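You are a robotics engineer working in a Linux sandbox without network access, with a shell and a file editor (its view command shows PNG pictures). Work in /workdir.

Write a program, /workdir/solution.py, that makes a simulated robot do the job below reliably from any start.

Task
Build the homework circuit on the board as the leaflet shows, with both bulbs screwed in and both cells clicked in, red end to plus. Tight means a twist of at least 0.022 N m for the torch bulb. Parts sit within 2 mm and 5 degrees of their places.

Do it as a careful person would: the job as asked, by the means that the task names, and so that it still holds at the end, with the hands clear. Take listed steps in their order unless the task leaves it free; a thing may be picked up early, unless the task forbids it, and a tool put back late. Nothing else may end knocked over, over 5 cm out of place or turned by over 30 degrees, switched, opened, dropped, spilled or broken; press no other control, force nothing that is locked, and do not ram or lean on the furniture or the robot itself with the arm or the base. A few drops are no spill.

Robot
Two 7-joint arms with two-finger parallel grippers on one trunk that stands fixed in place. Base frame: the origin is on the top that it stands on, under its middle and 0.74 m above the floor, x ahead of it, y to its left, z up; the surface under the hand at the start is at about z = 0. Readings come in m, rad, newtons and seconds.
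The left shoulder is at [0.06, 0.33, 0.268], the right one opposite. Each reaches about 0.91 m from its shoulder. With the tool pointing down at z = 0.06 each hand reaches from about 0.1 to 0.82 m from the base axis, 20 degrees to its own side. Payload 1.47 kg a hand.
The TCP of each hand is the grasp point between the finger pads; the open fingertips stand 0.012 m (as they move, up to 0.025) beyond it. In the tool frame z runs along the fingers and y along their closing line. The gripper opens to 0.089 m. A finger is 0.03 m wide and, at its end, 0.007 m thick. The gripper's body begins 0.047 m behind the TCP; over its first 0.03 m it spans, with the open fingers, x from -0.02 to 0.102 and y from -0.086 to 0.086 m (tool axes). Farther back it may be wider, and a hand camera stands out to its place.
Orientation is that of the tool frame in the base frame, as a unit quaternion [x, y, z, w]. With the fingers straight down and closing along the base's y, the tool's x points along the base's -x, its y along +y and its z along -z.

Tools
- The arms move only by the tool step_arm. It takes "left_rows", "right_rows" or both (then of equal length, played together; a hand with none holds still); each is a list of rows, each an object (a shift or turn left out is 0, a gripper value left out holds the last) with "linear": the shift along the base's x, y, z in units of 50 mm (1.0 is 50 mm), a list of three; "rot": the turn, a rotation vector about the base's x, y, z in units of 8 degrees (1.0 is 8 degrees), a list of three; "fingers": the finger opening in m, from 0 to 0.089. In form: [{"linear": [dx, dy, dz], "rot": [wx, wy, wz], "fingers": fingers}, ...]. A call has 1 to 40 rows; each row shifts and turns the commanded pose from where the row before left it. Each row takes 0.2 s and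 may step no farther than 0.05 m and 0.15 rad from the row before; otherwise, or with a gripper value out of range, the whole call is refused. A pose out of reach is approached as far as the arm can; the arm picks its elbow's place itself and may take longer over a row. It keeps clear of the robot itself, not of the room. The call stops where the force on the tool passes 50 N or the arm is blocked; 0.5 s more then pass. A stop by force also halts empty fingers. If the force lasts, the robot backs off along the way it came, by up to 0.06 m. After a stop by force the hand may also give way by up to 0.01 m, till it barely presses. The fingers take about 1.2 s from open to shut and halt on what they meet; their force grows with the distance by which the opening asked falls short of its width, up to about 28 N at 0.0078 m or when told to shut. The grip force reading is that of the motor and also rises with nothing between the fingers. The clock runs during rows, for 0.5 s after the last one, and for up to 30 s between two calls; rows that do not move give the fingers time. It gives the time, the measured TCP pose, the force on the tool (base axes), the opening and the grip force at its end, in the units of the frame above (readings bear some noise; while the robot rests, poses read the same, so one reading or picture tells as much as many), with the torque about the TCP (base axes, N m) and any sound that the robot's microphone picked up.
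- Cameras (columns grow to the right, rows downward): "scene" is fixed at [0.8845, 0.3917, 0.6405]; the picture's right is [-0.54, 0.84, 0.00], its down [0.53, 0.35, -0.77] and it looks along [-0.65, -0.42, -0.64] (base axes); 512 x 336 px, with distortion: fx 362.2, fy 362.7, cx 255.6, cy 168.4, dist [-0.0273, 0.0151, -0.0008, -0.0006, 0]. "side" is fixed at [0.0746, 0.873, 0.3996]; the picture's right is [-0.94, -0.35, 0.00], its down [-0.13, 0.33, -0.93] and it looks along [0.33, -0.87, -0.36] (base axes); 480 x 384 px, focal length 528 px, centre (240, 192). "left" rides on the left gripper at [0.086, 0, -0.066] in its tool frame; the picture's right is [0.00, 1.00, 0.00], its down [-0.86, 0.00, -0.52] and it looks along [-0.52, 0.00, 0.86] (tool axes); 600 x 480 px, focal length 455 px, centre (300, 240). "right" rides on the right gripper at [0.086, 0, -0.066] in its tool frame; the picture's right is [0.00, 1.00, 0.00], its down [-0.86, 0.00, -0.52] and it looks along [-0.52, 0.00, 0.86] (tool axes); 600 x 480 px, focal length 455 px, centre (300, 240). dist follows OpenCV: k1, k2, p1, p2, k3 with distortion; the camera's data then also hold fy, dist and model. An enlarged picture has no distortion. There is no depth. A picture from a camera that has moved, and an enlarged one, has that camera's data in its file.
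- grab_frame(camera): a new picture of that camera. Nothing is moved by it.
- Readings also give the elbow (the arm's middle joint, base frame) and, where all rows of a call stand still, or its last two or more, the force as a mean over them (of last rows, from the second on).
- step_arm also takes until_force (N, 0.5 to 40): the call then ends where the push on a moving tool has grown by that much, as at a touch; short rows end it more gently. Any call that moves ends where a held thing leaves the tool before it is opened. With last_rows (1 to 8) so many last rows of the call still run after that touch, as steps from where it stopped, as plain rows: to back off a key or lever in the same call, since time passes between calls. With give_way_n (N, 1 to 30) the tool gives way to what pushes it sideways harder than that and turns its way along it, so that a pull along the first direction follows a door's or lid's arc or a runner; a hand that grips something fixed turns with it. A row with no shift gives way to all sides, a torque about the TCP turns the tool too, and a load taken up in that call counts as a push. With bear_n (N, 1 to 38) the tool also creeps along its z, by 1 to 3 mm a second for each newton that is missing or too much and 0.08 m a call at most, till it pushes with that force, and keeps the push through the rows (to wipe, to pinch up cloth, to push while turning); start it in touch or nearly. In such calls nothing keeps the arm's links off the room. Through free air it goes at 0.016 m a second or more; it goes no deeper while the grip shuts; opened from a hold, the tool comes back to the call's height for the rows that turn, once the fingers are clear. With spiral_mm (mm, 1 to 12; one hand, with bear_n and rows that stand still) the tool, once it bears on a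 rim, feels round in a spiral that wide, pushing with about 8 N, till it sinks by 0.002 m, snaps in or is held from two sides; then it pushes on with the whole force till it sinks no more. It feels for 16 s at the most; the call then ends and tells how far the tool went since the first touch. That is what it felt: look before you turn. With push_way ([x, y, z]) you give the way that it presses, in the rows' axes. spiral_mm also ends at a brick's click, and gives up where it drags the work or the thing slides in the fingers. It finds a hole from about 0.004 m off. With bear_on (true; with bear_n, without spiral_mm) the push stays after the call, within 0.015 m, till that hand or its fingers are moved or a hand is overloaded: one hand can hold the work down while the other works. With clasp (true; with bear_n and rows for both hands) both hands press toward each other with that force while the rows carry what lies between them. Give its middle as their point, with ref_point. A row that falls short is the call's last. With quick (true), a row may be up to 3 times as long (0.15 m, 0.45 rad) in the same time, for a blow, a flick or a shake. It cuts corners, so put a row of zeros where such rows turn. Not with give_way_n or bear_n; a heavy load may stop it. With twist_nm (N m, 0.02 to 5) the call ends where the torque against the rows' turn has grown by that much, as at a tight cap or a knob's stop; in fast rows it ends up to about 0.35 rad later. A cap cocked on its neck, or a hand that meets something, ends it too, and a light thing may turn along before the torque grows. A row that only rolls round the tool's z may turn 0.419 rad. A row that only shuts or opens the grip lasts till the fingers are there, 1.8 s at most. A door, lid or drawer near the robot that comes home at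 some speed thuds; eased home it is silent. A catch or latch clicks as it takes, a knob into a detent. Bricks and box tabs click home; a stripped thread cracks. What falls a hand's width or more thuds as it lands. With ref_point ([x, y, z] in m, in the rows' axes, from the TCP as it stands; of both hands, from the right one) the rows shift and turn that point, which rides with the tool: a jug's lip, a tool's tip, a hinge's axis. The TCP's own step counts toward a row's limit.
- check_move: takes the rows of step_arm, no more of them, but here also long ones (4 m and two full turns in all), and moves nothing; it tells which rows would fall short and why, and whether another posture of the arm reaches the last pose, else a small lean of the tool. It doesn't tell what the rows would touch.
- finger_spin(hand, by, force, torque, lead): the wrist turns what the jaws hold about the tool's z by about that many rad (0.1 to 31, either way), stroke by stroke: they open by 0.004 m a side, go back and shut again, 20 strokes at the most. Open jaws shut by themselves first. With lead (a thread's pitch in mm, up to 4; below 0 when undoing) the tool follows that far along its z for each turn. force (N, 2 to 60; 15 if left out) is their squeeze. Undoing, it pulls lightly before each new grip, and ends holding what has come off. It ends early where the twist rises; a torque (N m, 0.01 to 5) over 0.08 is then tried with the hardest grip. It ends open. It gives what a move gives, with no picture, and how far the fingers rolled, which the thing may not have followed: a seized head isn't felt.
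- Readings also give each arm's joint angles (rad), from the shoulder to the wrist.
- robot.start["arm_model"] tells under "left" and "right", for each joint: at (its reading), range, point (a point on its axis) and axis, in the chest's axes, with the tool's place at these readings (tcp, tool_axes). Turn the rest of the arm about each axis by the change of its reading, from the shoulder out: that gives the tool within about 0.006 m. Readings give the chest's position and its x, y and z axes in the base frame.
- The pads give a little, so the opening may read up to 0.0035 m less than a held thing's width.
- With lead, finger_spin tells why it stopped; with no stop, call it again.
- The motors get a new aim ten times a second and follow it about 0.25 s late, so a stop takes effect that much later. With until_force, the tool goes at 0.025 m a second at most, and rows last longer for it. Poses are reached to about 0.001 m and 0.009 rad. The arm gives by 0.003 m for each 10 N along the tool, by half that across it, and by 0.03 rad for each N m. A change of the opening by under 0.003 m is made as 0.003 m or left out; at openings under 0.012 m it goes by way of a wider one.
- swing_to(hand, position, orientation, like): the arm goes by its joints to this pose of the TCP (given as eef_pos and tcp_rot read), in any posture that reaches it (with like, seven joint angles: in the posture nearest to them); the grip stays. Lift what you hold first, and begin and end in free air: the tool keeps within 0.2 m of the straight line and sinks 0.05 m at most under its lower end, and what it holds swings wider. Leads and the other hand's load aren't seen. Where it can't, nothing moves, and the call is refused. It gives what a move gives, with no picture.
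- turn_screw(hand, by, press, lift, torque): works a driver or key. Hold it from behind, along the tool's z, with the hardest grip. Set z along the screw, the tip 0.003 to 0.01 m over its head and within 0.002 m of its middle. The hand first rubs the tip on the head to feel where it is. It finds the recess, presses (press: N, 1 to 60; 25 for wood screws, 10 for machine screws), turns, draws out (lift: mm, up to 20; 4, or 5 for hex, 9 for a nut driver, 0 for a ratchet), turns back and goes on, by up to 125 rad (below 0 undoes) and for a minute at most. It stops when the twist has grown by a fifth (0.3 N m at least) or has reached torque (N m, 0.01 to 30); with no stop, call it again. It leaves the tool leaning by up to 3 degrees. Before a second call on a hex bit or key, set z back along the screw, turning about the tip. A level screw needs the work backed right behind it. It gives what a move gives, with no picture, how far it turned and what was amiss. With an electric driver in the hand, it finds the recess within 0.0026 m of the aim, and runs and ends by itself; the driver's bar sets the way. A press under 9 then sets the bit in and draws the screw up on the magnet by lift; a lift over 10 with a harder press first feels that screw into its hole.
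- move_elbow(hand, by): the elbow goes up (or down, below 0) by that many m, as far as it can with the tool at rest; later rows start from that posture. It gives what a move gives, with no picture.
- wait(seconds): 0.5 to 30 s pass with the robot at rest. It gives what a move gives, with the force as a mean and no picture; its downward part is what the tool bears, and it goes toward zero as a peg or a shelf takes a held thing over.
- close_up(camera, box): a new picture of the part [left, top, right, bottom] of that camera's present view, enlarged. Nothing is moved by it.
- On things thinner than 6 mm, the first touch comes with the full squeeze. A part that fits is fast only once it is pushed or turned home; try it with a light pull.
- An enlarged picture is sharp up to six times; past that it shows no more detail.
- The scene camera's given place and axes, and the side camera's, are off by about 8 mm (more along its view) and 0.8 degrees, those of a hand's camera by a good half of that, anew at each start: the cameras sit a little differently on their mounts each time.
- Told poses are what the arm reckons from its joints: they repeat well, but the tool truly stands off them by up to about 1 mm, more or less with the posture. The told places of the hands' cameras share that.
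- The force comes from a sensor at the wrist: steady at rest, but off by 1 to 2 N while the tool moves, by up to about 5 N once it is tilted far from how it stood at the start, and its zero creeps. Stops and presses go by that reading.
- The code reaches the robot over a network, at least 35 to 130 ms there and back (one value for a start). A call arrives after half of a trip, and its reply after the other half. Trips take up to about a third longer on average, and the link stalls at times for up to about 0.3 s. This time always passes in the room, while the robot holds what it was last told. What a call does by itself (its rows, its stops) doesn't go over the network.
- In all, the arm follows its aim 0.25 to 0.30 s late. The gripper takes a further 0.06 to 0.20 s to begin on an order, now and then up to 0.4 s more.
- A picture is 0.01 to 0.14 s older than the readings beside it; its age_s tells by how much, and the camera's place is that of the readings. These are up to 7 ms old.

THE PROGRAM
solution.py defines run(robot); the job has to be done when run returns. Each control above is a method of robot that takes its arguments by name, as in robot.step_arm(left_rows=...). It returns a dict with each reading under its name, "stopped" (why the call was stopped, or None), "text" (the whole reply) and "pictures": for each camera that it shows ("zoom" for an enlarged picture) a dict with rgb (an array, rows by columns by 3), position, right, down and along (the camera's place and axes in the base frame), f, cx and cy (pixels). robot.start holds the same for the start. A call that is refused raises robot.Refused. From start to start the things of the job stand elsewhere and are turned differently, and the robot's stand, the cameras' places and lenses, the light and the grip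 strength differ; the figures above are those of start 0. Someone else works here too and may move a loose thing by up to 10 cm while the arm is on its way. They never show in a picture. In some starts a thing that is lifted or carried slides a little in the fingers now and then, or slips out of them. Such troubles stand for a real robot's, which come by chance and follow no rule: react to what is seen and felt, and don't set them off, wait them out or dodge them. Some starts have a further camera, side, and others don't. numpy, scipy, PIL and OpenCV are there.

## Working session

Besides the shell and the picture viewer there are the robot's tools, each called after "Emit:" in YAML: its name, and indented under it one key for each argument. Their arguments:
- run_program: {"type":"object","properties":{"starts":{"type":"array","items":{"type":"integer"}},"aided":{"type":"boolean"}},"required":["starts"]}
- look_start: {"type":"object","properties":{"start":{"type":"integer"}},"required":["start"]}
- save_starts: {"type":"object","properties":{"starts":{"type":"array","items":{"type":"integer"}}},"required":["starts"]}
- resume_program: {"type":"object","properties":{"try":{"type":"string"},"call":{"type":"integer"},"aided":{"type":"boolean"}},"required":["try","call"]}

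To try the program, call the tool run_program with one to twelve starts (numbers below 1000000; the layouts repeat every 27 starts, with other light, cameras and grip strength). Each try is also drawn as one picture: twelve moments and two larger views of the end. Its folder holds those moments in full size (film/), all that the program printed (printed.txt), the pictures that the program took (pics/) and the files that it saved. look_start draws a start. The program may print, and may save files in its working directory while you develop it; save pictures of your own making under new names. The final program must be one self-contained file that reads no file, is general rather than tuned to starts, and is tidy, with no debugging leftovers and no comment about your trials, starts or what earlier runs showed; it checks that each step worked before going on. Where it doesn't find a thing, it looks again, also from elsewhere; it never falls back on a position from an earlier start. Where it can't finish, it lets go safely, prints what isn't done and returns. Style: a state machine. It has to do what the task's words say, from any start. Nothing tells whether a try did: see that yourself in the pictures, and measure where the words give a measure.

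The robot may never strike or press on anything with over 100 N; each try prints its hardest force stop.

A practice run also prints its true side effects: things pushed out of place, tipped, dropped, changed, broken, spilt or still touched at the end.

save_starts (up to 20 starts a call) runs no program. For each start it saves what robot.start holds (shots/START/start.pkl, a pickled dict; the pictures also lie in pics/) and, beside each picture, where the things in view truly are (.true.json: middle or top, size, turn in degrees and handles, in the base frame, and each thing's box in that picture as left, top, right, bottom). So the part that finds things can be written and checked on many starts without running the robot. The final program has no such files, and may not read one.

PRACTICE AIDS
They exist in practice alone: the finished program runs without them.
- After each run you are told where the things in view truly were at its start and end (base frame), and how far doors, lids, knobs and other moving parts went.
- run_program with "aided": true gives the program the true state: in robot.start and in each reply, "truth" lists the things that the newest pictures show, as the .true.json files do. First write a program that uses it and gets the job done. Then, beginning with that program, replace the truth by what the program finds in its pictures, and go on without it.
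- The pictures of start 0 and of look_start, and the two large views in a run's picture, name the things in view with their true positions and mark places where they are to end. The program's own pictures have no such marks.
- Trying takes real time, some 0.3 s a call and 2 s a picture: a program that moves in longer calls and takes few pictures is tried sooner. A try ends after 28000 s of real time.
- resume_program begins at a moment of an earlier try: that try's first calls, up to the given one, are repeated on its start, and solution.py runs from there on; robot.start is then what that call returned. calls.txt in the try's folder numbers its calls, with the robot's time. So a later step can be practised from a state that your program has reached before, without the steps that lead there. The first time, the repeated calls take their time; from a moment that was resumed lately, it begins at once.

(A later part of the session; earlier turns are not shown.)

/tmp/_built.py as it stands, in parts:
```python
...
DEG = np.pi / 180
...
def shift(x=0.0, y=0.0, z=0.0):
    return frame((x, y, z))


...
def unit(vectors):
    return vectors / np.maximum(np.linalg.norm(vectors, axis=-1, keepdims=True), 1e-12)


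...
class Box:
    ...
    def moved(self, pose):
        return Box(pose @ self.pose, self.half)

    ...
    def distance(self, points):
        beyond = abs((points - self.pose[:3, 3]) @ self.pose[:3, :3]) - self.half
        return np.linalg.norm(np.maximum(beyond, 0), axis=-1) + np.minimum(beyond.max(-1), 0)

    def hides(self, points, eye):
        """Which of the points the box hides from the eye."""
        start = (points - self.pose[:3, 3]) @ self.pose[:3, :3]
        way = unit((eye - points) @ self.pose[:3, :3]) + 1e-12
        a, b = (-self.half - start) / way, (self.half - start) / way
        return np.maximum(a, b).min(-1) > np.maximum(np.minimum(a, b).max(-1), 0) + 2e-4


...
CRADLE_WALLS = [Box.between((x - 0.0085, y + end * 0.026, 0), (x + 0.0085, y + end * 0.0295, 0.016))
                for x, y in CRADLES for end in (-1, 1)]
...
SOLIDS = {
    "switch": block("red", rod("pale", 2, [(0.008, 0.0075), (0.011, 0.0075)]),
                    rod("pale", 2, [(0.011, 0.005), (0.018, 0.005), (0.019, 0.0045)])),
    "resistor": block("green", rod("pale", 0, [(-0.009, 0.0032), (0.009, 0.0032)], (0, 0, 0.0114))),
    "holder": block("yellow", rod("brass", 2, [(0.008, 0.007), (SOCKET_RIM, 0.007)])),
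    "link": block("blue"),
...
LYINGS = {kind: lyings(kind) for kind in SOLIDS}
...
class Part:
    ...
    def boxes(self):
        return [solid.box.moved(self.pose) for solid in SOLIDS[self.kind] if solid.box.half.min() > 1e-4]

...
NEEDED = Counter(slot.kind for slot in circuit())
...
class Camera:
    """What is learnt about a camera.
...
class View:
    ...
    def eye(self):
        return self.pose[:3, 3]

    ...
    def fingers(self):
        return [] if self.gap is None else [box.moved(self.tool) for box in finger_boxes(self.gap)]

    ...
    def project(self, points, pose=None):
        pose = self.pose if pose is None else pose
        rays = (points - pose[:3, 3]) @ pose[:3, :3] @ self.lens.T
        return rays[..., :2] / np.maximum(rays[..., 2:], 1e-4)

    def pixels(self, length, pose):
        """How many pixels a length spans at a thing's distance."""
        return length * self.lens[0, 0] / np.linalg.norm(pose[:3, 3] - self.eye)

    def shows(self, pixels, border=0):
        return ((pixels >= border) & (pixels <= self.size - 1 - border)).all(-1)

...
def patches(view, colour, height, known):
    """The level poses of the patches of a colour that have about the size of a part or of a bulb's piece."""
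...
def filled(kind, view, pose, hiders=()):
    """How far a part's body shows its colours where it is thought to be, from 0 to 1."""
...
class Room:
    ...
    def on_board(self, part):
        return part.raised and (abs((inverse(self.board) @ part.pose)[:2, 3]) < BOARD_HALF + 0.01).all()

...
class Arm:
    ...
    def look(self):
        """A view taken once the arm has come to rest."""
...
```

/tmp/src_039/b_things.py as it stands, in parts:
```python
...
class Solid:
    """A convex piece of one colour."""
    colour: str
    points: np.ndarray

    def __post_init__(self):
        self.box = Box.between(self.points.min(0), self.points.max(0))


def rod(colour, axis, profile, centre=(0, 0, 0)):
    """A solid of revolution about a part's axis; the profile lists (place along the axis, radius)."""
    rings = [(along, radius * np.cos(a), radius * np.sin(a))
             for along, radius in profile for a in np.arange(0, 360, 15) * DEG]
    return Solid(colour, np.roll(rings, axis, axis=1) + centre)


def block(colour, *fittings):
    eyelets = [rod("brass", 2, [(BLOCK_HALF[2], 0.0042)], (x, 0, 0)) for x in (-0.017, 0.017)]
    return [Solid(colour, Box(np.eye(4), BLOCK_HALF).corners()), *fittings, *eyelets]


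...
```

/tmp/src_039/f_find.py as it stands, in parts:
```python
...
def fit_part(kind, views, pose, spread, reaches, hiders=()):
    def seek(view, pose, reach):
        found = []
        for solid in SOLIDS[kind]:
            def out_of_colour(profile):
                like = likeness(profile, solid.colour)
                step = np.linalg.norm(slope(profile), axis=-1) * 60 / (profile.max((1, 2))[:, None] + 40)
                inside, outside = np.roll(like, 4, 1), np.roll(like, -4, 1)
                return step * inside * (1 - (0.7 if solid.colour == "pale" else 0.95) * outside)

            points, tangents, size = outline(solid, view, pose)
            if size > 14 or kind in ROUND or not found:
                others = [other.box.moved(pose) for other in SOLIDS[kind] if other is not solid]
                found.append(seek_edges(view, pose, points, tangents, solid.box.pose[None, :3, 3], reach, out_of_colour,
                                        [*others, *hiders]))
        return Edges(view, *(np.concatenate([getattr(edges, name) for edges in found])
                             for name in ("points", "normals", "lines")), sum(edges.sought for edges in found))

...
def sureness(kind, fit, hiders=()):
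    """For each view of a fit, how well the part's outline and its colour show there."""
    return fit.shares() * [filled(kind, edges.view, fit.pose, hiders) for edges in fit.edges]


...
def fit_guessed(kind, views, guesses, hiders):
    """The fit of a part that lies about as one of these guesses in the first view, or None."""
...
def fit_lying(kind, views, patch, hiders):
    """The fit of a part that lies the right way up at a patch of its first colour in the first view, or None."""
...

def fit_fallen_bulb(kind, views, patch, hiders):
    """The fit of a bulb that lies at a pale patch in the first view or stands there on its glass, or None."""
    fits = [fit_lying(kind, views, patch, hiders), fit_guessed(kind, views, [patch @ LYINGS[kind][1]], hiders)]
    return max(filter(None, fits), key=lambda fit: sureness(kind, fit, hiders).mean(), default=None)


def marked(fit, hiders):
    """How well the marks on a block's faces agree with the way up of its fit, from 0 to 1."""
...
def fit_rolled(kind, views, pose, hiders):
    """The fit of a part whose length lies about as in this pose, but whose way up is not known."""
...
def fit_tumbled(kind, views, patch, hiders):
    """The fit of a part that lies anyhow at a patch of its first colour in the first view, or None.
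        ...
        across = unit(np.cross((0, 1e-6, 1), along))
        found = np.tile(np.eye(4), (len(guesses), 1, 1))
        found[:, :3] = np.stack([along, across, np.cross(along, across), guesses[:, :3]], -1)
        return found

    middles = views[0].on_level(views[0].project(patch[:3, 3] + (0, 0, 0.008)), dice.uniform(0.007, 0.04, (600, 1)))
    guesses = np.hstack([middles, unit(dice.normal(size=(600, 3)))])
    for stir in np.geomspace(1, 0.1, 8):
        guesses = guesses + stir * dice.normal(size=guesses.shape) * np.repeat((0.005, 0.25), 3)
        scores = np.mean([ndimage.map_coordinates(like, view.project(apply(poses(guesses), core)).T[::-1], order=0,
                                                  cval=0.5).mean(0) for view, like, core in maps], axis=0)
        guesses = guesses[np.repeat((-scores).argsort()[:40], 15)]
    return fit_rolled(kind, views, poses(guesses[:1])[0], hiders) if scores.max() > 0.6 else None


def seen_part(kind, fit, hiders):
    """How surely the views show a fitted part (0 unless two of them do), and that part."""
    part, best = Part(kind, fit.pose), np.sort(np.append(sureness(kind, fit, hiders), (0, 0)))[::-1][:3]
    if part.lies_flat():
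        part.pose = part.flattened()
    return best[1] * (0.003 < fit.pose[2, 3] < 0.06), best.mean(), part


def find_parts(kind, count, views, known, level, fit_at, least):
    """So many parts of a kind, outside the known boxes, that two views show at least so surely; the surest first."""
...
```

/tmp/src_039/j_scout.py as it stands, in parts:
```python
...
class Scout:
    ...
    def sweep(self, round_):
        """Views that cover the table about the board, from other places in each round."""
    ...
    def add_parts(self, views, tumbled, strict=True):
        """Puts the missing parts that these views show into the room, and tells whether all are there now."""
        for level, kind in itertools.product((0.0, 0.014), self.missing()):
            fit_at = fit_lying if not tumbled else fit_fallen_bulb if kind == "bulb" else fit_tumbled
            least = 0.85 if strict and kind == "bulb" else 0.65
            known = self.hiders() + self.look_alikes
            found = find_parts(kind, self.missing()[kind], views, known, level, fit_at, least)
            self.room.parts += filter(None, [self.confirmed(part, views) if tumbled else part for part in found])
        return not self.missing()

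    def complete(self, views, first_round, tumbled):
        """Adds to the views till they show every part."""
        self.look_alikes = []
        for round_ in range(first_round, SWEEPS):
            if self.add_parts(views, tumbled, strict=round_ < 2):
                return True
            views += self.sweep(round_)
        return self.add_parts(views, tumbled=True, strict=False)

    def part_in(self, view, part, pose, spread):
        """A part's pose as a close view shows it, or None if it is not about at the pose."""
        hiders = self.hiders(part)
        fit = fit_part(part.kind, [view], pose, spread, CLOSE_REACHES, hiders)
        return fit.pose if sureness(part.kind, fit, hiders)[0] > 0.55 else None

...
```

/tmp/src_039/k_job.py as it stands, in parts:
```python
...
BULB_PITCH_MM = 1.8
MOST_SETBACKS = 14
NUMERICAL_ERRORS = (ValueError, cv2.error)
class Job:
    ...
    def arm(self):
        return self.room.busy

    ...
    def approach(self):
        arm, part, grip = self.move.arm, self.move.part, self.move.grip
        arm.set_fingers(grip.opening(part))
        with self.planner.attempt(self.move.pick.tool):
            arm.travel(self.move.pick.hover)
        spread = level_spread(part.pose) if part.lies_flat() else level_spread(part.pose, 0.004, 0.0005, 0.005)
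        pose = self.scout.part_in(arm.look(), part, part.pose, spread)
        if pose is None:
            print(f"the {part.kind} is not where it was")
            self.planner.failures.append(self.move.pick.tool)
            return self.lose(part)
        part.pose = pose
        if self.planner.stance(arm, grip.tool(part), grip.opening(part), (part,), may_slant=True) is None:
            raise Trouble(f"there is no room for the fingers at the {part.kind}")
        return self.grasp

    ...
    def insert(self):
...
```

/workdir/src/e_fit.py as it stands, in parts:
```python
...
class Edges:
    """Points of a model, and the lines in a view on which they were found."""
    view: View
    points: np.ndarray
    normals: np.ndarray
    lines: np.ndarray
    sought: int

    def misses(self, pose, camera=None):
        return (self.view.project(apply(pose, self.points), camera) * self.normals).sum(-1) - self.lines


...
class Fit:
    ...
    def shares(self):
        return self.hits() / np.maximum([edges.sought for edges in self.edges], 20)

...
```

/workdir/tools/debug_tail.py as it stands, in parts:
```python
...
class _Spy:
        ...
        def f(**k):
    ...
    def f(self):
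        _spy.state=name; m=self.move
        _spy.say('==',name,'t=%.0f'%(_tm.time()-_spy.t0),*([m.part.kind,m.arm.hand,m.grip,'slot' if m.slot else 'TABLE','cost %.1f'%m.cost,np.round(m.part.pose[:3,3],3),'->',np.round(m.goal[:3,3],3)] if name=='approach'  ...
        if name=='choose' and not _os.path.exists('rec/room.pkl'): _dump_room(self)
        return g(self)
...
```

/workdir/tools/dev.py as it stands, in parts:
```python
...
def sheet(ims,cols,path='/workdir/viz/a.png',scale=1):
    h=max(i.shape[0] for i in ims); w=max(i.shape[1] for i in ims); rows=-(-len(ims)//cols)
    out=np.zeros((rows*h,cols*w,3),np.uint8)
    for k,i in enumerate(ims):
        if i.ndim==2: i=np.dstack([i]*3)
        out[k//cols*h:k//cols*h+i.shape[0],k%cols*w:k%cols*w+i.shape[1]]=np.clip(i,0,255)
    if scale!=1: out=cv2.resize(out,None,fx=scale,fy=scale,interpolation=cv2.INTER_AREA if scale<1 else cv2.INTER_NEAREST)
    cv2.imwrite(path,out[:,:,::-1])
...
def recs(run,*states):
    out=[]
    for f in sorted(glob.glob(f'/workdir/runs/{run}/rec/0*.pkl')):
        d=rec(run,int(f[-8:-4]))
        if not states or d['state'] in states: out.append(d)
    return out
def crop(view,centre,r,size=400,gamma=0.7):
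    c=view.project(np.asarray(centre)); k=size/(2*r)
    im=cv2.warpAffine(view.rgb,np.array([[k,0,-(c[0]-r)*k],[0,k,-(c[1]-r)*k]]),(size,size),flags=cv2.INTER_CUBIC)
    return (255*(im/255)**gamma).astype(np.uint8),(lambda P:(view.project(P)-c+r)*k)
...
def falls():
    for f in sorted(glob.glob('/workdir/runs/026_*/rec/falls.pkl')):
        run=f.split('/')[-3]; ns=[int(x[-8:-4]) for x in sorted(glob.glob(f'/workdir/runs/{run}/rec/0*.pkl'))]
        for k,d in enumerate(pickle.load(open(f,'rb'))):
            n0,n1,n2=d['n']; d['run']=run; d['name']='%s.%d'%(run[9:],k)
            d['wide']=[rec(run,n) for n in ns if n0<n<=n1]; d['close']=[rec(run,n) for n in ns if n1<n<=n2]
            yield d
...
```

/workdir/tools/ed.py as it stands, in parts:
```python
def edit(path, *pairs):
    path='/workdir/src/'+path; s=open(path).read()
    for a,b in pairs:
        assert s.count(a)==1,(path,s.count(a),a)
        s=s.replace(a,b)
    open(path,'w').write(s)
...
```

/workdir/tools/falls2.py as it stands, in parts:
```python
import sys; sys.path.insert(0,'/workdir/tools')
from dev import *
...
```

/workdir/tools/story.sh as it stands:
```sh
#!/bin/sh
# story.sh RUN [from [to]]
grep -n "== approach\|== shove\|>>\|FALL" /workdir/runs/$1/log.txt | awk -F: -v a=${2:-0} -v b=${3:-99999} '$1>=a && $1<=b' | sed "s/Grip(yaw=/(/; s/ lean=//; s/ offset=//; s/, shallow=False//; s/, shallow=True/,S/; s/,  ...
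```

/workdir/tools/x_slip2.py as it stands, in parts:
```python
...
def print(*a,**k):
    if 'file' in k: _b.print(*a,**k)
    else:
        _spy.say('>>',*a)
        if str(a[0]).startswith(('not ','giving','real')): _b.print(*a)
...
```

View /workdir/viz/a.png

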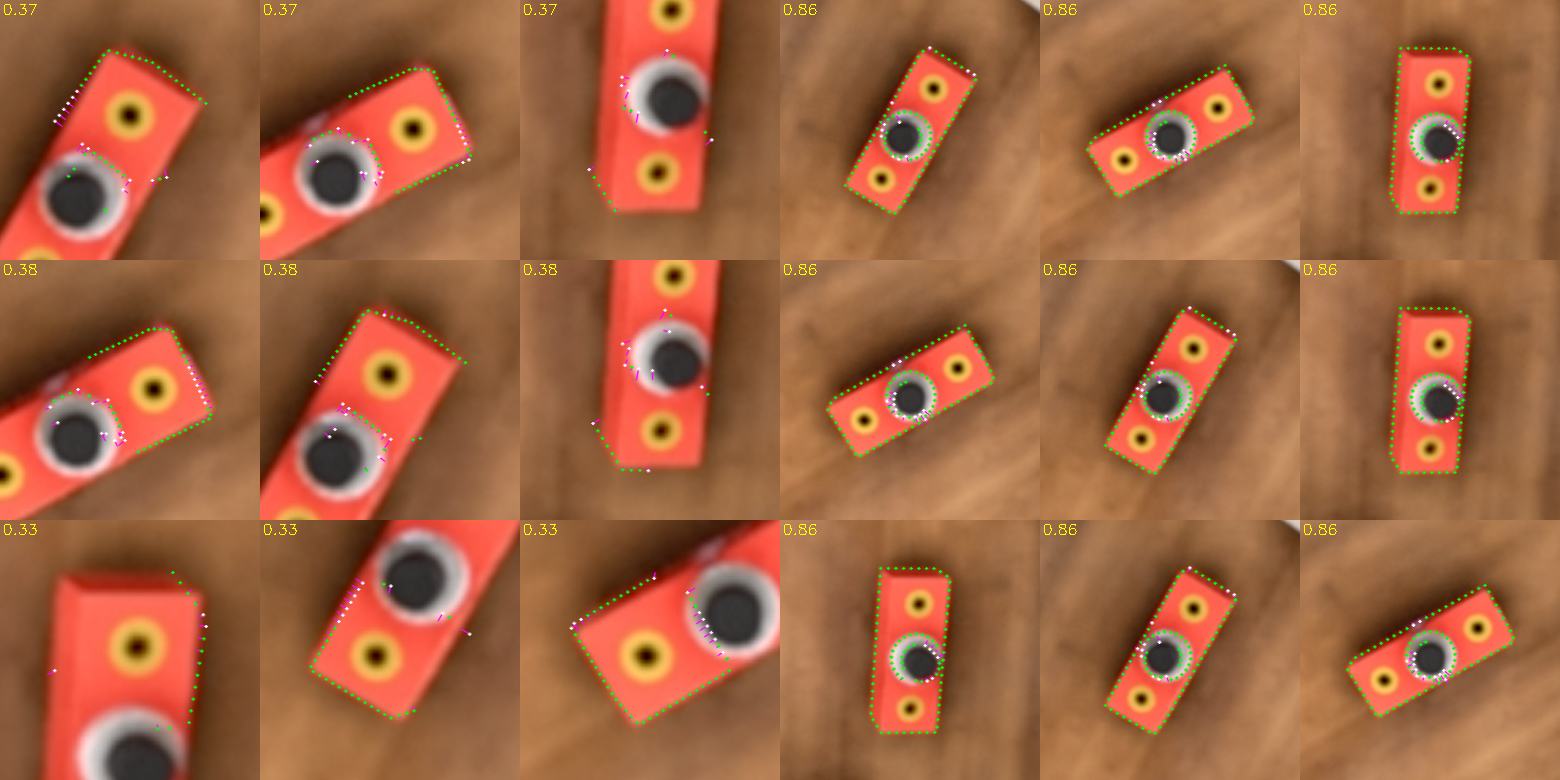

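```bash
cd /workdir/tools; cat falls2.py; cp -r ../src /tmp/src_041; cat > /tmp/e2.py <<'E'
import sys; sys.path.insert(0,"/workdir/tools")
from ed import *
edit('f_find.py',
('''def fit_fallen_bulb(kind, views, patch, hiders):
    """The fit of a bulb that lies at a pale patch in the first view or stands there on its glass, or None."""
    fits = [fit_lying(kind, views, patch, hiders), fit_guessed(kind, views, [patch @ LYINGS[kind][1]], hiders)]
    return max(filter(None, fits), key=lambda fit: sureness(kind, fit, hiders).mean(), default=None)


''',''),
('''np.repeat((0.005, 0.25), 3)
''','''np.repeat((0.005, 0.25), 3)
        guesses[:, 2] = np.maximum(guesses[:, 2], 0.005 + 0.018 * abs(unit(guesses[:, 3:])[:, 2]))
'''),
('''def seen_part(kind, fit, hiders):''','''def fit_fallen(kind, views, patch, hiders):
    """The better fit of a part at a patch, the right way up or not, or None. A bulb may stand on its glass."""
    tipped = (fit_guessed(kind, views, [patch @ LYINGS[kind][1]], hiders) if kind == "bulb"
              else fit_tumbled(kind, views, patch, hiders))
    return max(filter(None, (fit_lying(kind, views, patch, hiders), tipped)),
               key=lambda fit: sureness(kind, fit, hiders).mean(), default=None)


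def seen_part(kind, fit, hiders):'''))
edit('j_scout.py',
('''            fit_at = fit_lying if not tumbled else fit_fallen_bulb if kind == "bulb" else fit_tumbled
''','''            fit_at = fit_fallen if tumbled else fit_lying
'''),
('''    def part_in(self, view, part, pose, spread):''','''    def part_in(self, view, part, pose, spread, least=0.55):'''),
('''[0] > 0.55 else None''','''[0] > least else None'''))
edit('k_job.py',
('''MOST_SETBACKS = 14''','''MOST_SETBACKS = 28'''),
('''        pose = self.scout.part_in(arm.look(), part, part.pose, spread)
''','''        found_again = self.last_seen is not None and np.linalg.norm(part.pose[:2, 3] - self.last_seen[:2]) < 0.004
        pose = self.scout.part_in(arm.look(), part, part.pose, spread, 0.3 if found_again else 0.55)
'''))
E
python /tmp/e2.py; grep -n "fit_fallen_bulb" ../src/*.py *.py
```

```text
import sys; sys.path.insert(0,'/workdir/tools')
from dev import *
import re
def falls2(pat='035_*'):
    for p in sorted(glob.glob('/workdir/runs/'+pat)):
        run=p.split('/')[-1]; L=open(p+'/log.txt').read().split('\n')
        for i,l in enumerate(L):
            if l.startswith('FALL'):
                ns=[]
                for m in L[i+1:]:
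                    if m.startswith('== choose'): break
                    if 'grab_frame' in m: ns.append(int(m.split()[0]))
                yield run,i+1,l.split()[1],ns
def fallen(run,kind,ns):
    first=rec(run,ns[0]); known=[p[1][:3,3] for p in first['parts'] if p[0]==kind]; seen=[]
    for n in ns:
        for x in rec(run,n)['truth'] or []:
            if KIND.get(x['name'])==kind and all(np.linalg.norm(x['centre']-k)>0.012 for k in known): seen.append(x)
    return seen
if __name__=='__main__':
    for run,line,kind,ns in falls2(*sys.argv[1:]):
        s=fallen(run,kind,ns); b=rec(run,ns[0])['board']
        print(run[-3:],line,kind,'views',len(ns),*([s[-1]['centre'],'tilt',s[-1]['tilt'],'board' if (abs(s[-1]['centre']-b[:3,3])[:2]<BOARD_HALF).all() else '','moved %.0f'%(np.linalg.norm(np.array(s[0]['centre'])-s[-1]['centre'])*1000)] if s else ['unseen']))
bulbfind.py:11:            P=find_parts(kind,1,V,known,level,fit_fallen_bulb,0.65)
```

```bash
cd /workdir/tools; sed -i 's/fit_fallen_bulb/fit_fallen/' bulbfind.py; cat > refind.py <<'E'
"""refind.py SRC_DIR which : search-mode finder on upright parts (survey views) / on recorded falls"""
import sys; sys.path.insert(0,"/workdir/tools")
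from dev import *
src=sys.argv[1]; exec(compile(''.join(open(f).read() for f in sorted(glob.glob(src+'/[a-y]_*.py'))),'/tmp/_x.py','exec'))
cv2.setNumThreads(1)
fa=lambda kind: globals().get('fit_fallen') if 'def fit_fallen(' in open(src+'/f_find.py').read() else (fit_fallen_bulb if kind=='bulb' else fit_tumbled)
res=Counter()
if sys.argv[2]=='upright':
  runs=[f.split('/')[-3] for f in sorted(glob.glob('/workdir/runs/03[478]_*/rec/room.pkl')+glob.glob('/workdir/runs/04[1-9]_*/rec/room.pkl'))][::2]
  for run in runs:
    A=recs(run,'approach')[0]; cams={h:Camera(*c) for h,c in A['cams'].items()}
    V=[View(r['pic'],cams[r['cam']],r['gaps'][r['cam']]) for r in recs(run,'survey')]; V=[v for v in V if v.eye[2]>.3]
    parts=[Part(*p) for p in A['parts']]; done=set()
    for p in parts:
        if p.kind in done or p.kind=='bulb': continue
        done.add(p.kind)
        W=sorted([v for v in V if v.shows(v.project(p.pose[:3,3]),30) and not any(b.hides(p.pose[None,:3,3],v.eye)[0] for b in v.fingers())],key=lambda v:np.linalg.norm((v.eye-p.pose[:3,3])[:2]))[:3]
        known=[b for o in parts if o is not p for b in o.boxes()]
        F=find_parts(p.kind,1,W,known,0.0,fa(p.kind),0.65)
        ok=bool(F) and np.linalg.norm((F[0].pose-p.pose)[:3,3])<0.004
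        res[p.kind,ok,ok and not F[0].tipped]+=1
        if not ok: print(run,p.kind,np.round(p.pose[:3,3],3),F and np.round(F[0].pose[:3,3],3),flush=True)
else:
  for d in falls():
    kind=d['kind']; t=d['truth']
    if not t or not d['wide']: continue
    V=[r['view'] for r in d['wide']]; r=d['wide'][0]
    known=[b for p in r['parts'] for b in Part(*p).boxes()]+[b.moved(r['board']) for b in CRADLE_WALLS]
    F=[]
    for level in (0,0.014):
        F=F or find_parts(kind,1,V,known,level,fa(kind),0.65)
    ok=bool(F) and np.linalg.norm(F[0].pose[:3,3]-t['centre'])<0.009
    res[kind,ok]+=1
    if not ok: print(d['name'],kind,t['centre'],t.get('tilt'),F and np.round(F[0].pose[:3,3],3),flush=True)
print(sorted(res.items()))
E
python - <<'E'
import sys; sys.path.insert(0,"/workdir/tools")
from dev import *
d=next(falls()); print({k:(v if k not in('wide','close') else len(v)) for k,v in d.items()})
E
```

```text
{'kind': 'switch', 'n': (163, 191, 209), 'truth': {'name': 'red switch block', 'centre': [0.271, -0.079, 0.021], 'size': [0.05, 0.018, 0.027], 'yaw': -77.0, 'tilt': 90, 'foot_top_z': [0.012, 0.03]}, 'drop': array([[-0.805,  0.194,  0.561,  0.292],
       [-0.355, -0.914, -0.194, -0.058],
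       [ 0.475, -0.355,  0.805,  0.155],
       [ 0.   ,  0.   ,  0.   ,  1.   ]]), 'run': '026_start30', 'name': '30.0', 'wide': 3, 'close': 3}
```

```bash
cd /workdir/tools; export OMP_NUM_THREADS=1 OPENBLAS_NUM_THREADS=1; (time python refind.py /tmp/src_041 falls > /tmp/o_old_f.txt 2>&1) 2>/tmp/t1 & (python refind.py /workdir/src falls > /tmp/o_new_f.txt 2>&1) & wait; cat /tmp/t1; echo OLD; cat /tmp/o_old_f.txt; echo NEW; cat /tmp/o_new_f.txt
```

```text
real	0m32.422s
user	0m30.384s
sys	0m1.683s
OLD
33.1 resistor [0.306, -0.245, 0.011] 0 []
35.2 link [0.338, 0.099, 0.029] 121 []
36.3 link [0.187, -0.133, 0.008] 0 []
38.1 holder [0.146, -0.296, 0.009] 90 []
39.3 link [0.042, -0.165, 0.009] 90 []
39.4 cell [-0.014, 0.193, 0.007] 141 []
39.5 bulb [0.235, 0.215, 0.008] 93 []
[(('bulb', False), 1), (('bulb', np.True_), 3), (('cell', False), 1), (('cell', np.True_), 2), (('holder', False), 1), (('holder', np.True_), 1), (('link', False), 3), (('link', np.True_), 14), (('resistor', False), 1), (('resistor', np.True_), 5), (('switch', np.True_), 4)]
NEW
35.2 link [0.338, 0.099, 0.029] 121 []
36.3 link [0.187, -0.133, 0.008] 0 []
38.1 holder [0.146, -0.296, 0.009] 90 []
39.0 link [0.302, 0.01, 0.021] 90 []
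39.3 link [0.042, -0.165, 0.009] 90 []
39.4 cell [-0.014, 0.193, 0.007] 141 []
39.5 bulb [0.235, 0.215, 0.008] 93 []
[(('bulb', False), 1), (('bulb', np.True_), 3), (('cell', False), 1), (('cell', np.True_), 2), (('holder', False), 1), (('holder', np.True_), 1), (('link', False), 4), (('link', np.True_), 13), (('resistor', np.True_), 6), (('switch', np.True_), 4)]
```

```bash
cd /workdir/tools; export OMP_NUM_THREADS=1 OPENBLAS_NUM_THREADS=1; (timeout 570 python refind.py /tmp/src_041 upright > /tmp/o_old_u.txt 2>&1) & (timeout 570 python refind.py /workdir/src upright > /tmp/o_new_u.txt 2>&1) & wait; echo OLD; cat /tmp/o_old_u.txt; echo NEW; cat /tmp/o_new_u.txt
```

```text
OLD
034_start135 switch [ 0.221 -0.196  0.008] []
034_start137 switch [ 0.557 -0.28   0.008] []
034_start139 switch [ 0.176 -0.237  0.008] [ 0.191 -0.231  0.025]
034_start139 link [0.196 0.095 0.008] [0.196 0.095 0.012]
034_start141 switch [0.149 0.053 0.008] [0.138 0.06  0.023]
034_start143 switch [0.116 0.069 0.008] [0.102 0.068 0.009]
034_start143 link [0.142 0.152 0.008] [0.154 0.156 0.021]
037_start154 switch [ 0.174 -0.147  0.008] []
037_start156 switch [0.251 0.148 0.008] []
037_start158 switch [ 0.3   -0.278  0.008] []
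037_start158 holder [ 0.114 -0.116  0.008] [ 0.121 -0.118  0.007]
037_start160 switch [ 0.158 -0.246  0.008] []
037_start162 switch [ 0.22  -0.194  0.008] []
038_start164 switch [ 0.557 -0.281  0.008] []
038_start166 switch [ 0.175 -0.236  0.008] []
038_start173 switch [ 0.128 -0.061  0.008] []
038_start173 link [0.353 0.097 0.008] [0.352 0.1   0.018]
038_start175 switch [ 0.294 -0.374  0.008] []
038_start177 switch [ 0.169 -0.445  0.008] [ 0.16  -0.435  0.007]
038_start179 switch [ 0.298 -0.345  0.008] []
041_start1005 switch [0.148 0.053 0.008] [0.161 0.048 0.005]
041_start112431 resistor [0.205 0.098 0.008] []
041_start155173 switch [ 0.176 -0.237  0.008] []
041_start155173 holder [ 0.153 -0.145  0.008] [ 0.155 -0.145  0.016]
041_start599994 switch [ 0.221 -0.195  0.008] []
041_start725627 switch [ 0.557 -0.282  0.008] []
[(('cell', np.True_, True), 22), (('holder', np.False_, np.False_), 2), (('holder', np.True_, True), 20), (('link', np.False_, np.False_), 3), (('link', np.True_, True), 19), (('resistor', False, False), 1), (('resistor', np.True_, True), 21), (('switch', False, False), 20), (('switch', np.True_, True), 2)]
NEW
034_start139 link [0.196 0.095 0.008] [0.196 0.095 0.012]
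034_start143 switch [0.116 0.069 0.008] [0.117 0.068 0.013]
038_start166 resistor [0.306 0.112 0.008] [0.306 0.112 0.013]
041_start155173 holder [ 0.153 -0.145  0.008] [ 0.154 -0.145  0.012]
[(('cell', np.True_, True), 22), (('holder', np.False_, np.False_), 1), (('holder', np.True_, False), 1), (('holder', np.True_, True), 20), (('link', np.False_, np.False_), 1), (('link', np.True_, True), 21), (('resistor', np.False_, np.False_), 1), (('resistor', np.True_, True), 21), (('switch', np.False_, np.False_), 1), (('switch', np.True_, True), 21)]
```

```bash
cd /workdir/tools; cat > /tmp/d7.py <<'E'
import sys; sys.path.insert(0,"/workdir/tools")
from dev import *
ims=[]
for d in falls():
    if d['name'] not in '35.2 36.3 38.1 39.0 39.3 39.4 39.5'.split(): continue
    kind=d['kind']; t=d['truth']; P=np.array(t['centre'])
    V=[r['view'] for r in d['wide']]; r=d['wide'][0]
    known=[b for p in r['parts'] for b in Part(*p).boxes()]+[b.moved(r['board']) for b in CRADLE_WALLS]
    print(d['name'],kind,[bool(v.shows(v.project(P),15)) for v in V])
    if sum(v.shows(v.project(P),15) for v in V)<2: continue
    for v in V[:3]:
        im=crop(v,P,v.pixels(0.05,shift(*P)),220)[0]; cv2.putText(im,d['name'],(2,14),0,.5,(255,255,0),1); ims.append(im)
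        for patch in patches(v,SOLIDS[kind][0].colour,0.008,known):
            if np.linalg.norm(patch[:2,3]-P[:2])<0.03:
                hid=[b for b in known if b.distance(P)<0.07]
                fit=fit_fallen(kind,[v]+[o for o in V if o is not v and o.shows(o.project(P),15)],patch,hid)
                print('   ',fit and (np.round(fit.pose[:3,3],3),np.round(fit.pose[2,:3],2),sureness(kind,fit,hid)))
sheet(ims,6)
E
python /tmp/d7.py
```

```text
35.2 link [True, True, True]
    (array([0.339, 0.1  , 0.028]), array([0.18, 0.05, 0.98]), array([0.385, 0.439, 0.5  ]))
    (array([0.337, 0.098, 0.02 ]), array([0.3 , 0.01, 0.96]), array([0.442, 0.526, 0.137]))
    (array([0.339, 0.1  , 0.028]), array([0.15, 0.03, 0.99]), array([0.5  , 0.425, 0.386]))
36.3 link [True, True, False]
    (array([ 0.187, -0.134,  0.009]), array([ 0.01, -0.  ,  1.  ]), array([1.   , 0.905]))
    (array([ 0.187, -0.134,  0.009]), array([ 0.01, -0.  ,  1.  ]), array([0.905, 1.   ]))
    (array([ 0.199, -0.12 ,  0.024]), array([-0.98, -0.18, -0.1 ]), array([0.393, 0.827, 0.284]))
38.1 holder [True, True, False]
    (array([ 0.151, -0.297,  0.006]), array([ 0.04, -0.  ,  1.  ]), array([0.541, 0.   ]))
39.0 link [True, True, True]
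    (array([0.303, 0.011, 0.021]), array([-0.01,  0.99, -0.14]), array([0.576, 0.576, 0.949]))
    (array([0.303, 0.011, 0.021]), array([-0.01,  0.99, -0.11]), array([0.627, 0.593, 0.949]))
    (array([0.303, 0.011, 0.021]), array([-0.01,  0.99, -0.11]), array([0.949, 0.593, 0.61 ]))
39.3 link [False, False, False]
39.4 cell [False, False, False]
39.5 bulb [False, False, False]
```

View /workdir/viz/a.png

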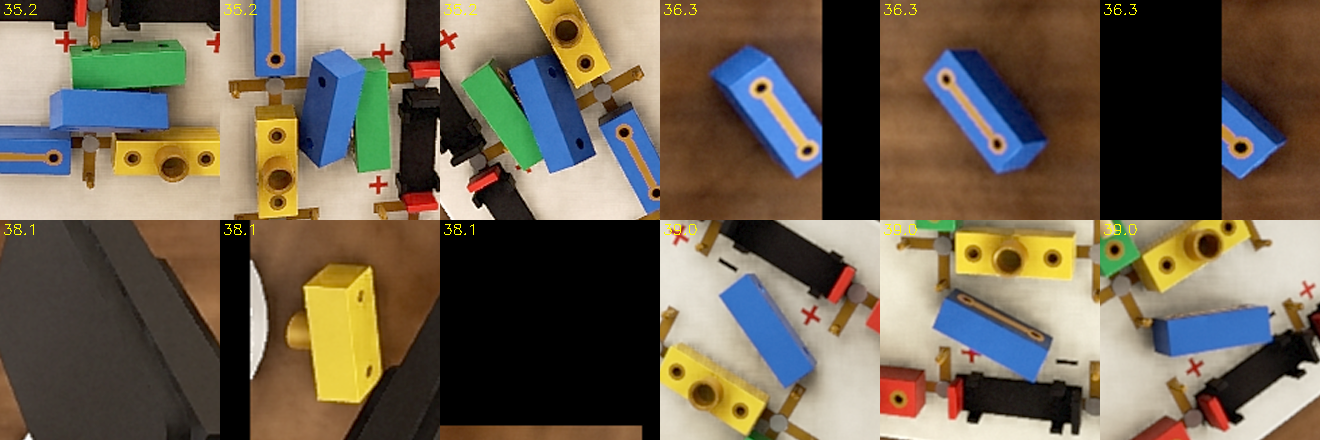

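```bash
cd /workdir/tools; cat > /tmp/e3.py <<'E'
import sys; sys.path.insert(0,"/workdir/tools")
from ed import *
edit('b_things.py',
('''    """A convex piece of one colour."""
    colour: str
    points: np.ndarray
''','''    """A convex piece of one colour. A faint one may not show in the shade or from the side."""
    colour: str
    points: np.ndarray
    faint: bool = False
'''),
('''def rod(colour, axis, profile, centre=(0, 0, 0)):''','''def rod(colour, axis, profile, centre=(0, 0, 0), faint=False):'''),
('''axis=1) + centre)''','''axis=1) + centre, faint)'''),
('''(x, 0, 0)) for x in (-0.017, 0.017)]''','''(x, 0, 0), faint=True) for x in (-0.017, 0.017)]'''))
edit('e_fit.py',
('''    """Points of a model, and the lines in a view on which they were found."""''',
 '''    """Points of a model, the lines in a view on which they were found, and how many were sought or are excused."""'''),
('''    sought: int

''','''    sought: int
    excused: int = 0

'''),
('''np.maximum([edges.sought for edges in self.edges], 20)''','''np.maximum([edges.sought - edges.excused for edges in self.edges], 20)'''))
edit('f_find.py',
('''        found = []
        for solid in SOLIDS[kind]:''','''        found, excused = [], 0
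        for solid in SOLIDS[kind]:'''),
('''                                        [*others, *hiders]))
''','''                                        [*others, *hiders]))
                excused += solid.faint * (found[-1].sought - len(found[-1].lines))
'''),
('''                             for name in ("points", "normals", "lines")), sum(edges.sought for edges in found))''',
'''                             for name in ("points", "normals", "lines")), sum(edges.sought for edges in found), excused)'''))
E
python /tmp/e3.py; export OMP_NUM_THREADS=1 OPENBLAS_NUM_THREADS=1; cat > confirmtest.py <<'E'
"""confirmtest.py SRC : whole search pipeline (wide -> close) on the recorded falls: way up and sureness"""
import sys; sys.path.insert(0,"/workdir/tools")
from dev import *
src=sys.argv[1]; exec(compile(''.join(open(f).read() for f in sorted(glob.glob(src+'/[a-y]_*.py'))),'/tmp/_x.py','exec'))
cv2.setNumThreads(1)
fa=lambda kind: globals().get('fit_fallen') if 'def fit_fallen(' in open(src+'/f_find.py').read() else (fit_fallen_bulb if kind=='bulb' else fit_tumbled)
for d in falls():
    kind=d['kind']; t=d['truth']
    if not t or not d['wide'] or not d['close']: continue
    V=[r['view'] for r in d['wide']]; C=[r['view'] for r in d['close']]; r=d['wide'][0]
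    known=[b for p in r['parts'] for b in Part(*p).boxes()]+[b.moved(r['board']) for b in CRADLE_WALLS]
    F=[]
    for W in (V,V+C):
      for level in (0,0.014): F=F or find_parts(kind,1,W,known,level,fa(kind),0.65)
    if not F: print(d['name'],kind,'none'); continue
    fit=fit_rolled(kind,C+[v for v in V if v.shows(v.project(F[0].pose[:3,3]),15)],F[0].pose,known); s,_,p=seen_part(kind,fit,known)
    print(d['name'],kind,'%.2f'%s,'err %.0f'%(1000*np.linalg.norm(p.pose[:3,3]-t['centre'])),'tilt %.0f/%s'%(np.arccos(np.clip(p.pose[2,2],-1,1))/DEG,t['tilt']))
E
python confirmtest.py /tmp/src_041 > /tmp/a.txt & python confirmtest.py /workdir/src > /tmp/b.txt; wait; paste /tmp/a.txt <(cut -d' ' -f3- /tmp/b.txt) | column -t -s$'\t'
```

```text
bash: column: command not found
```

```bash
paste -d'|' /tmp/a.txt <(cut -d' ' -f3- /tmp/b.txt)
```

```text
30.0 switch 0.84 err 6 tilt 90/90|0.87 err 6 tilt 90/90
33.0 switch 0.93 err 6 tilt 89/90|0.93 err 6 tilt 89/90
33.1 resistor 0.95 err 3 tilt 0/0|0.95 err 3 tilt 0/0
33.2 holder 0.93 err 5 tilt 90/90|0.93 err 5 tilt 90/90
33.3 link 0.89 err 3 tilt 31/27|0.97 err 1 tilt 27/27
33.4 link 0.97 err 1 tilt 163/162|0.97 err 1 tilt 163/162
34.0 switch 0.96 err 6 tilt 90/90|0.96 err 6 tilt 90/90
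34.1 resistor 0.94 err 3 tilt 90/90|0.94 err 3 tilt 90/90
34.2 link 0.95 err 1 tilt 91/90|0.95 err 1 tilt 91/90
35.0 resistor 0.83 err 3 tilt 89/90|0.83 err 3 tilt 89/90
35.1 link 1.00 err 2 tilt 0/0|1.00 err 2 tilt 0/0
35.2 link 1.00 err 1 tilt 120/121|1.00 err 1 tilt 120/121
35.3 link 0.98 err 1 tilt 180/180|0.98 err 1 tilt 180/180
35.4 cell 0.94 err 1 tilt 0/168|0.94 err 1 tilt 0/168
35.5 cell 0.98 err 2 tilt 0/125|0.98 err 2 tilt 0/125
35.6 bulb 0.93 err 5 tilt 4/93|0.93 err 5 tilt 4/93
35.7 bulb 0.87 err 6 tilt 3/93|0.87 err 6 tilt 3/93
36.0 switch 0.81 err 5 tilt 90/90|0.90 err 5 tilt 90/90
36.1 resistor 0.93 err 3 tilt 0/0|0.94 err 3 tilt 0/0
36.2 link 0.97 err 1 tilt 0/0|0.98 err 1 tilt 0/0
36.3 link none|none
36.4 link 0.98 err 1 tilt 1/0|0.98 err 1 tilt 1/0
38.0 resistor 0.86 err 4 tilt 90/90|0.85 err 4 tilt 90/90
38.1 holder none|0.92 err 5 tilt 90/90
38.2 link 0.92 err 1 tilt 0/0|0.94 err 1 tilt 0/0
38.3 link 1.00 err 1 tilt 180/180|1.00 err 1 tilt 180/180
39.0 link 0.93 err 1 tilt 89/90|0.93 err 1 tilt 89/90
39.1 link 0.88 err 1 tilt 92/90|0.88 err 1 tilt 92/90
39.2 link 0.91 err 1 tilt 179/180|0.91 err 1 tilt 179/180
39.3 link 1.00 err 1 tilt 90/90|1.00 err 1 tilt 90/90
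39.4 cell 0.87 err 2 tilt 5/141|0.85 err 2 tilt 0/141
39.5 bulb 1.00 err 6 tilt 3/93|1.00 err 6 tilt 3/93
39.6 bulb 1.00 err 7 tilt 3/93|1.00 err 7 tilt 3/93
53.0 resistor 0.90 err 3 tilt 89/90|0.90 err 3 tilt 89/90
53.1 link 1.00 err 2 tilt 90/90|1.00 err 2 tilt 90/90
53.2 link 0.97 err 2 tilt 90/90|0.98 err 2 tilt 90/90
```

```bash
cd /workdir/tools; cat > /tmp/d8.py <<'E'
import sys; sys.path.insert(0,"/workdir/tools")
from dev import *
for d in falls():
    if d['name']!='36.3': continue
    r=d['wide'][0]; P=np.array(d['truth']['centre'])
    print([(k,np.round(p[:3,3],3)) for k,p in r['parts'] if np.linalg.norm(p[:3,3]-P)<0.06])
E
python /tmp/d8.py; cat survfind.py; sed -n 1,82p ../src/i_shove.py
```

```text
[('bulb', array([ 0.181, -0.128,  0.007]))]
import sys; sys.path.insert(0,'/workdir/tools')
from dev import *
runs=sys.argv[2:]; tumbled=sys.argv[1]=='t'
for run in runs:
    R=recs(run,'survey'); cams={h:Camera(*c) for h,c in recs(run,'approach')[0]['cams'].items()}
    V=[View(r['pic'],cams[r['cam']],r['gaps'][r['cam']]) for r in R]; V=[v for v in V if v.eye[2]>0.3]; tr={}
    for r in R:
        for x in r['truth'] or []:
            if x['name'] in KIND: tr[x['name'],tuple(x['centre'])]=x
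    t0=time.time(); parts=[]
    for level in (0,0.014):
        for kind,c in (NEEDED-Counter(p.kind for p in parts)).items(): parts+=find_parts(kind,c,V,[b for p in parts for b in p.boxes()]+[b.moved(R[-1]["board"]) for b in CRADLE_WALLS],level,fit_lying,0.85 if kind=='bulb' else 0.65)
    errs=[]
    for p in parts:
        t=min((x for x in tr.values() if KIND[x['name']]==p.kind),key=lambda x:np.linalg.norm(x['centre']-p.pose[:3,3]))
        e=np.linalg.norm((extent(p.kind).moved(p.pose).pose[:3,3]-t['centre']))*1000; dy=(heading(p.pose)/DEG-t['yaw']+180)%360-180
        if e>3 or (p.kind=='cell' and abs(dy)>5) or p.tipped: errs.append((p.kind,round(e,1),round(dy),p.tipped))
    s='%s views %d found %d %.0fs %s %s'%(run,len(V),len(parts),time.time()-t0,dict(NEEDED-Counter(p.kind for p in parts)) or '',errs or '')
    if tumbled:
        t0=time.time(); F=[]
        for level in (0,0.014):
            for kind in NEEDED: F+=find_parts(kind,1,V,[b for p in parts for b in p.boxes()]+[b.moved(R[-1]["board"]) for b in CRADLE_WALLS],level,fit_lying if kind=='bulb' else fit_tumbled,0.65)
        s+=' | false %s %.0fs'%([(p.kind,np.round(p.pose[:3,3],3).tolist()) for p in F],time.time()-t0)
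    print(s,flush=True)
# ---------------------------------------------------------------------------------------------------------------------
# Shoving a part that the fingers cannot get round
# ---------------------------------------------------------------------------------------------------------------------

ALL_ROUND = np.arange(0, 360, 15) * DEG
STROKES = np.arange(0, 0.065, 0.004)
LONGEST_DRAG = 0.02
PUSH_LEANS = (0, 12, -12, 24, -24, 30, -30, 36, -36)
PUSH_ASIDES = (0, 0.004, -0.004, 0.007, -0.007, 0.01, -0.01)

# Rings (radius, height) round a part that its gripping needs free: for the fingers and for the hand's body.
HAND_RINGS = ((0.012, 0), (0.018, 0), (0.024, 0), (0.06, 0.09))


@dataclass
class Shove:
    """A level stroke of the shut fingertips that pushes a part from behind, or presses on its top and drags it."""
    arm: Arm
    part: Part
    start: Stance
    stroke: np.ndarray
    presses: bool


def free_strokes(room, part, longest):
    """The level ways along which a part can slide to where it is less hemmed in, the best first."""
    def clearance(centres, radii):
        wood = room.wood_distance(centres) + (centres[..., 2] > WOODWORK_TOP)
        return np.minimum(room.clearance(centres, radii, (part,)), wood - radii)

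    lengths, balls = STROKES[STROKES <= longest], covering_balls(part.kind, part.pose)
    ways = np.array([[beside(np.zeros(3), bearing, length, 0) for length in lengths] for bearing in ALL_ROUND])
    left = clearance(balls[:, :3] + ways[:, :, None], balls[:, 3])
    passes = np.logical_and.accumulate((left > np.minimum(left[:, :1], 0) - 0.002).all(-1), axis=1)
    foot = np.append(part.pose[:2, 3], part.body()[:, 2].min() + 0.006)
    rings = np.array([beside(foot, bearing, *ring) for bearing in ALL_ROUND for ring in HAND_RINGS])
    hemmed = np.interp(clearance(rings + ways[:, :, None], 0.0), (0, 0.004), (1, 0)).mean(-1)
    gains = (hemmed[:, :1] - hemmed - 0.5 * lengths) * passes
    best = sorted(zip(gains, ways), key=lambda item: -item[0].max())
    return [way[gain.argmax()] for gain, way in best if gain.max() > max(0.02, 0.4 * gains.max())]


def pushing_tools(part, way):
    """Poses of the shut hand behind a part, for pushing it along a level direction."""
    body, side = part.body(), np.cross(way, (0, 0, 1))
    behind = part.pose[:3, 3] + way * (((body - part.pose[:3, 3]) @ way).min() - 0.009)
    heights = body[:, 2].min() + 0.003, body[:, 2].max() - 0.004
    for height, lean, aside, flip in itertools.product(heights, PUSH_LEANS, PUSH_ASIDES, (0, np.pi)):
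        place = np.append((behind + aside * side)[:2], height)
        yield fingertips_at(place, 0.0, np.arctan2(side[1], side[0]) + flip, lean * DEG)


def dragging_tools(part, way):
    """Poses of the shut hand on a part's top; first those that leave a round part room to roll under it."""
    body = part.body()
    top = body[body[:, 2] > body[:, 2].max() - 0.0005].mean(0)
    tools = [fingertips_at(top, 0.0, yaw) @ shift(x, y)
             for yaw in ALL_ROUND for x in (0, 0.005, -0.005, 0.009, -0.009) for y in (0, 0.003, -0.003)]
    return sorted(tools, key=lambda tool: np.linalg.norm((tool[:3, 3] - top + 0.003 * way)[:2]))


def find_shove(planner, part):
    """A shove that gives the fingers more room at a part, or None. A switch is not dragged, for its button."""
    def is_clear(tool):
        tips = finger_ends(tool, 0.0)
        return (planner.room.wood_distance(tips[tips[:, 2] < 0.022]) > 0.004).all() and (
            planner.hand_cost(tool, 0.0, (part,)) is not None)

    for presses in (False, True)[:1 if part.kind == "switch" else 2]:
        for stroke in free_strokes(planner.room, part, LONGEST_DRAG if presses else STROKES[-1]):
            tools = (dragging_tools if presses else pushing_tools)(part, unit(stroke))
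            for tool in tools:
                path = [shift(*share * stroke) @ tool for share in np.linspace(0, 1, 7)]
                if planner.failed(tool) or not all(map(is_clear, path)):
                    continue
                shoves = [Shove(arm, part, start, stroke, presses) for arm in planner.room.arms
                          for start in [planner.stance(arm, tool, 0.0, (part,), may_slant=True)] if start]
                if shoves:
                    return min(shoves, key=lambda shove: shove.start.cost)
    return None
```

```bash
cd /workdir/tools; cat > /tmp/e4.py <<'E'
import sys; sys.path.insert(0,"/workdir/tools")
from ed import *
edit('j_scout.py',
('''    def complete(self, views, first_round, tumbled):''','''    def forget_moved(self, views):
        """Takes those parts on the table out of the room that none of these views shows in their place."""
        self.room.parts[:] = [part for part in self.room.parts if self.room.on_board(part)
                              or any(filled(part.kind, view, part.pose) > 0.6 for view in views)]

    def complete(self, views, first_round, tumbled):'''),
('''            views += self.sweep(round_)
''','''            views += self.sweep(round_)
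            self.forget_moved(views)
'''))
E
python /tmp/e4.py; cat > /tmp/d9.py <<'E'
import sys; sys.path.insert(0,"/workdir/tools")
from dev import *
runs=[f.split('/')[-3] for f in sorted(glob.glob('/workdir/runs/03[478]_*/rec/room.pkl')+glob.glob('/workdir/runs/04[1-9]_*/rec/room.pkl'))]
lo=[];ghost={k:[] for k in NEEDED}; rng=np.random.default_rng(0)
for run in runs:
    A=recs(run,'approach')[0]; cams={h:Camera(*c) for h,c in A['cams'].items()}
    V=[View(r['pic'],cams[r['cam']],r['gaps'][r['cam']]) for r in recs(run,'survey')]; V=[v for v in V if v.eye[2]>.3]
    for k,p in A['parts']:
        f=np.sort([filled(k,v,p) for v in V]); lo.append((round(f[-1],2),round(f[-3],2),k,run))
        g=shift(*rng.normal(size=2)*0.05)@p
        ghost[k].append(max(filled(k,v,g) for v in V))
print(sorted(lo)[:5]); print(sorted(lo,key=lambda x:x[1])[:5])
for k,g in ghost.items(): print(k,'ghosts kept %.2f'%np.mean(np.array(g)>0.6))
E
python /tmp/d9.py
```

```text
[(np.float64(1.0), np.float64(1.0), 'bulb', '034_start135'), (np.float64(1.0), np.float64(1.0), 'bulb', '034_start135'), (np.float64(1.0), np.float64(1.0), 'bulb', '034_start136'), (np.float64(1.0), np.float64(1.0), 'bulb', '034_start136'), (np.float64(1.0), np.float64(1.0), 'bulb', '034_start137')]
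[(np.float64(1.0), np.float64(1.0), 'switch', '034_start135'), (np.float64(1.0), np.float64(1.0), 'resistor', '034_start135'), (np.float64(1.0), np.float64(1.0), 'holder', '034_start135'), (np.float64(1.0), np.float64(1.0), 'holder', '034_start135'), (np.float64(1.0), np.float64(1.0), 'link', '034_start135')]
switch ghosts kept 0.18
resistor ghosts kept 0.07
holder ghosts kept 0.27
link ghosts kept 0.14
cell ghosts kept 0.07
bulb ghosts kept 0.12
```

```bash
cd /workdir; sed -i 's/filled(part.kind, view, part.pose) > 0.6 for/filled(part.kind, view, part.pose) > 0.8 for/' src/j_scout.py; for r in 1005 599994 975218; do echo "#### $r"; tools/story.sh 041_start$r | grep -B1 -A1 ">>" | grep -v "^--\|real "; done; n=$(grep -n "did not get hold of the switch" runs/041_start1005/log.txt | cut -d: -f1); W=170 tools/lg.sh 041_start1005 $((n-8)) $n
```

```text
#### 1005
57:switch r (180,0,0.0) slot cost 0.6 [0.148 0.053 0.008] 
68:>> the fingers did not get hold of the switch
86:switch r (0,-15,0.0) slot cost 1.5 [0.098 0.097 0.008] 
615:bulb r (0,36,0.0,n) TABLE cost 5.2 [ 0.551 -0.3 0.007] 
628:>> carry: there is no clear way for the arm
632:>> carry: there is no clear way for the arm
644:bulb r (165,-24,0.0,n) TABLE cost 7.4 [ 0.551 -0.299 0.007] 
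700:bulb l (180,50,0.0) slot cost 2.4 [ 0.16 -0.04 0.008] 
#### 599994
381:cell l (0,0,0.0) slot cost 1.4 [ 0.191 -0.071 0.007] 
391:>> the fingers did not get hold of the cell
410:cell l (180,0,0.0) slot cost 1.5 [ 0.191 -0.07 0.007] 
530:bulb l (180,50,0.0) slot cost 2.2 [ 0.46 -0.04 0.008] 
535:>> the bulb is not where it was
552:bulb l (0,0,0.0) TABLE cost 0.6 [ 0.456 -0.038 0.007] 
574:bulb r (180,50,0.0) slot cost 3.0 [ 0.46 -0.02 0.008] 
581:>> approach: there is no room for the fingers at the bulb
584:bulb r (90,-15,0.0) TABLE cost 3.3 [ 0.48 -0.301 0.007] 
647:bulb l (0,0,0.0) TABLE cost 0.5 [ 0.461 -0.021 0.008] 
657:>> the fingers did not get hold of the bulb
677:bulb l (180,0,0.0) TABLE cost 0.8 [ 0.46 -0.078 0.007] 
698:bulb r (180,50,0.0) slot cost 3.5 [ 0.46 -0.04 0.008] 
#### 975218
565:bulb r (15,50,0.0,n) TABLE cost 7.5 [ 0.407 -0.402 0.007] 
573:>> the fingers did not get hold of the bulb
591:bulb r (225,-12,0.0,n) TABLE cost 8.3 [ 0.407 -0.402 0.007] 
625:bulb r (180,50,0.0) slot cost 2.2 [ 0.46 -0.2 0.007] 
144 swing r [0.147 0.053 0.084] self [0.041, 0.193] dq 0.16
   part switch hits 121/125 sure 0.97 moved [-0.9 -0.3 -0. ] [-0.  -0.   0.1]
== grasp t=210
148 r 15 {uf: 4.0} [0.146, 0.0519, 0.029] F [0.0, 0.5, -0.1] gap 0.0268 0.3 
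>> the fingers did not get hold of the switch
```

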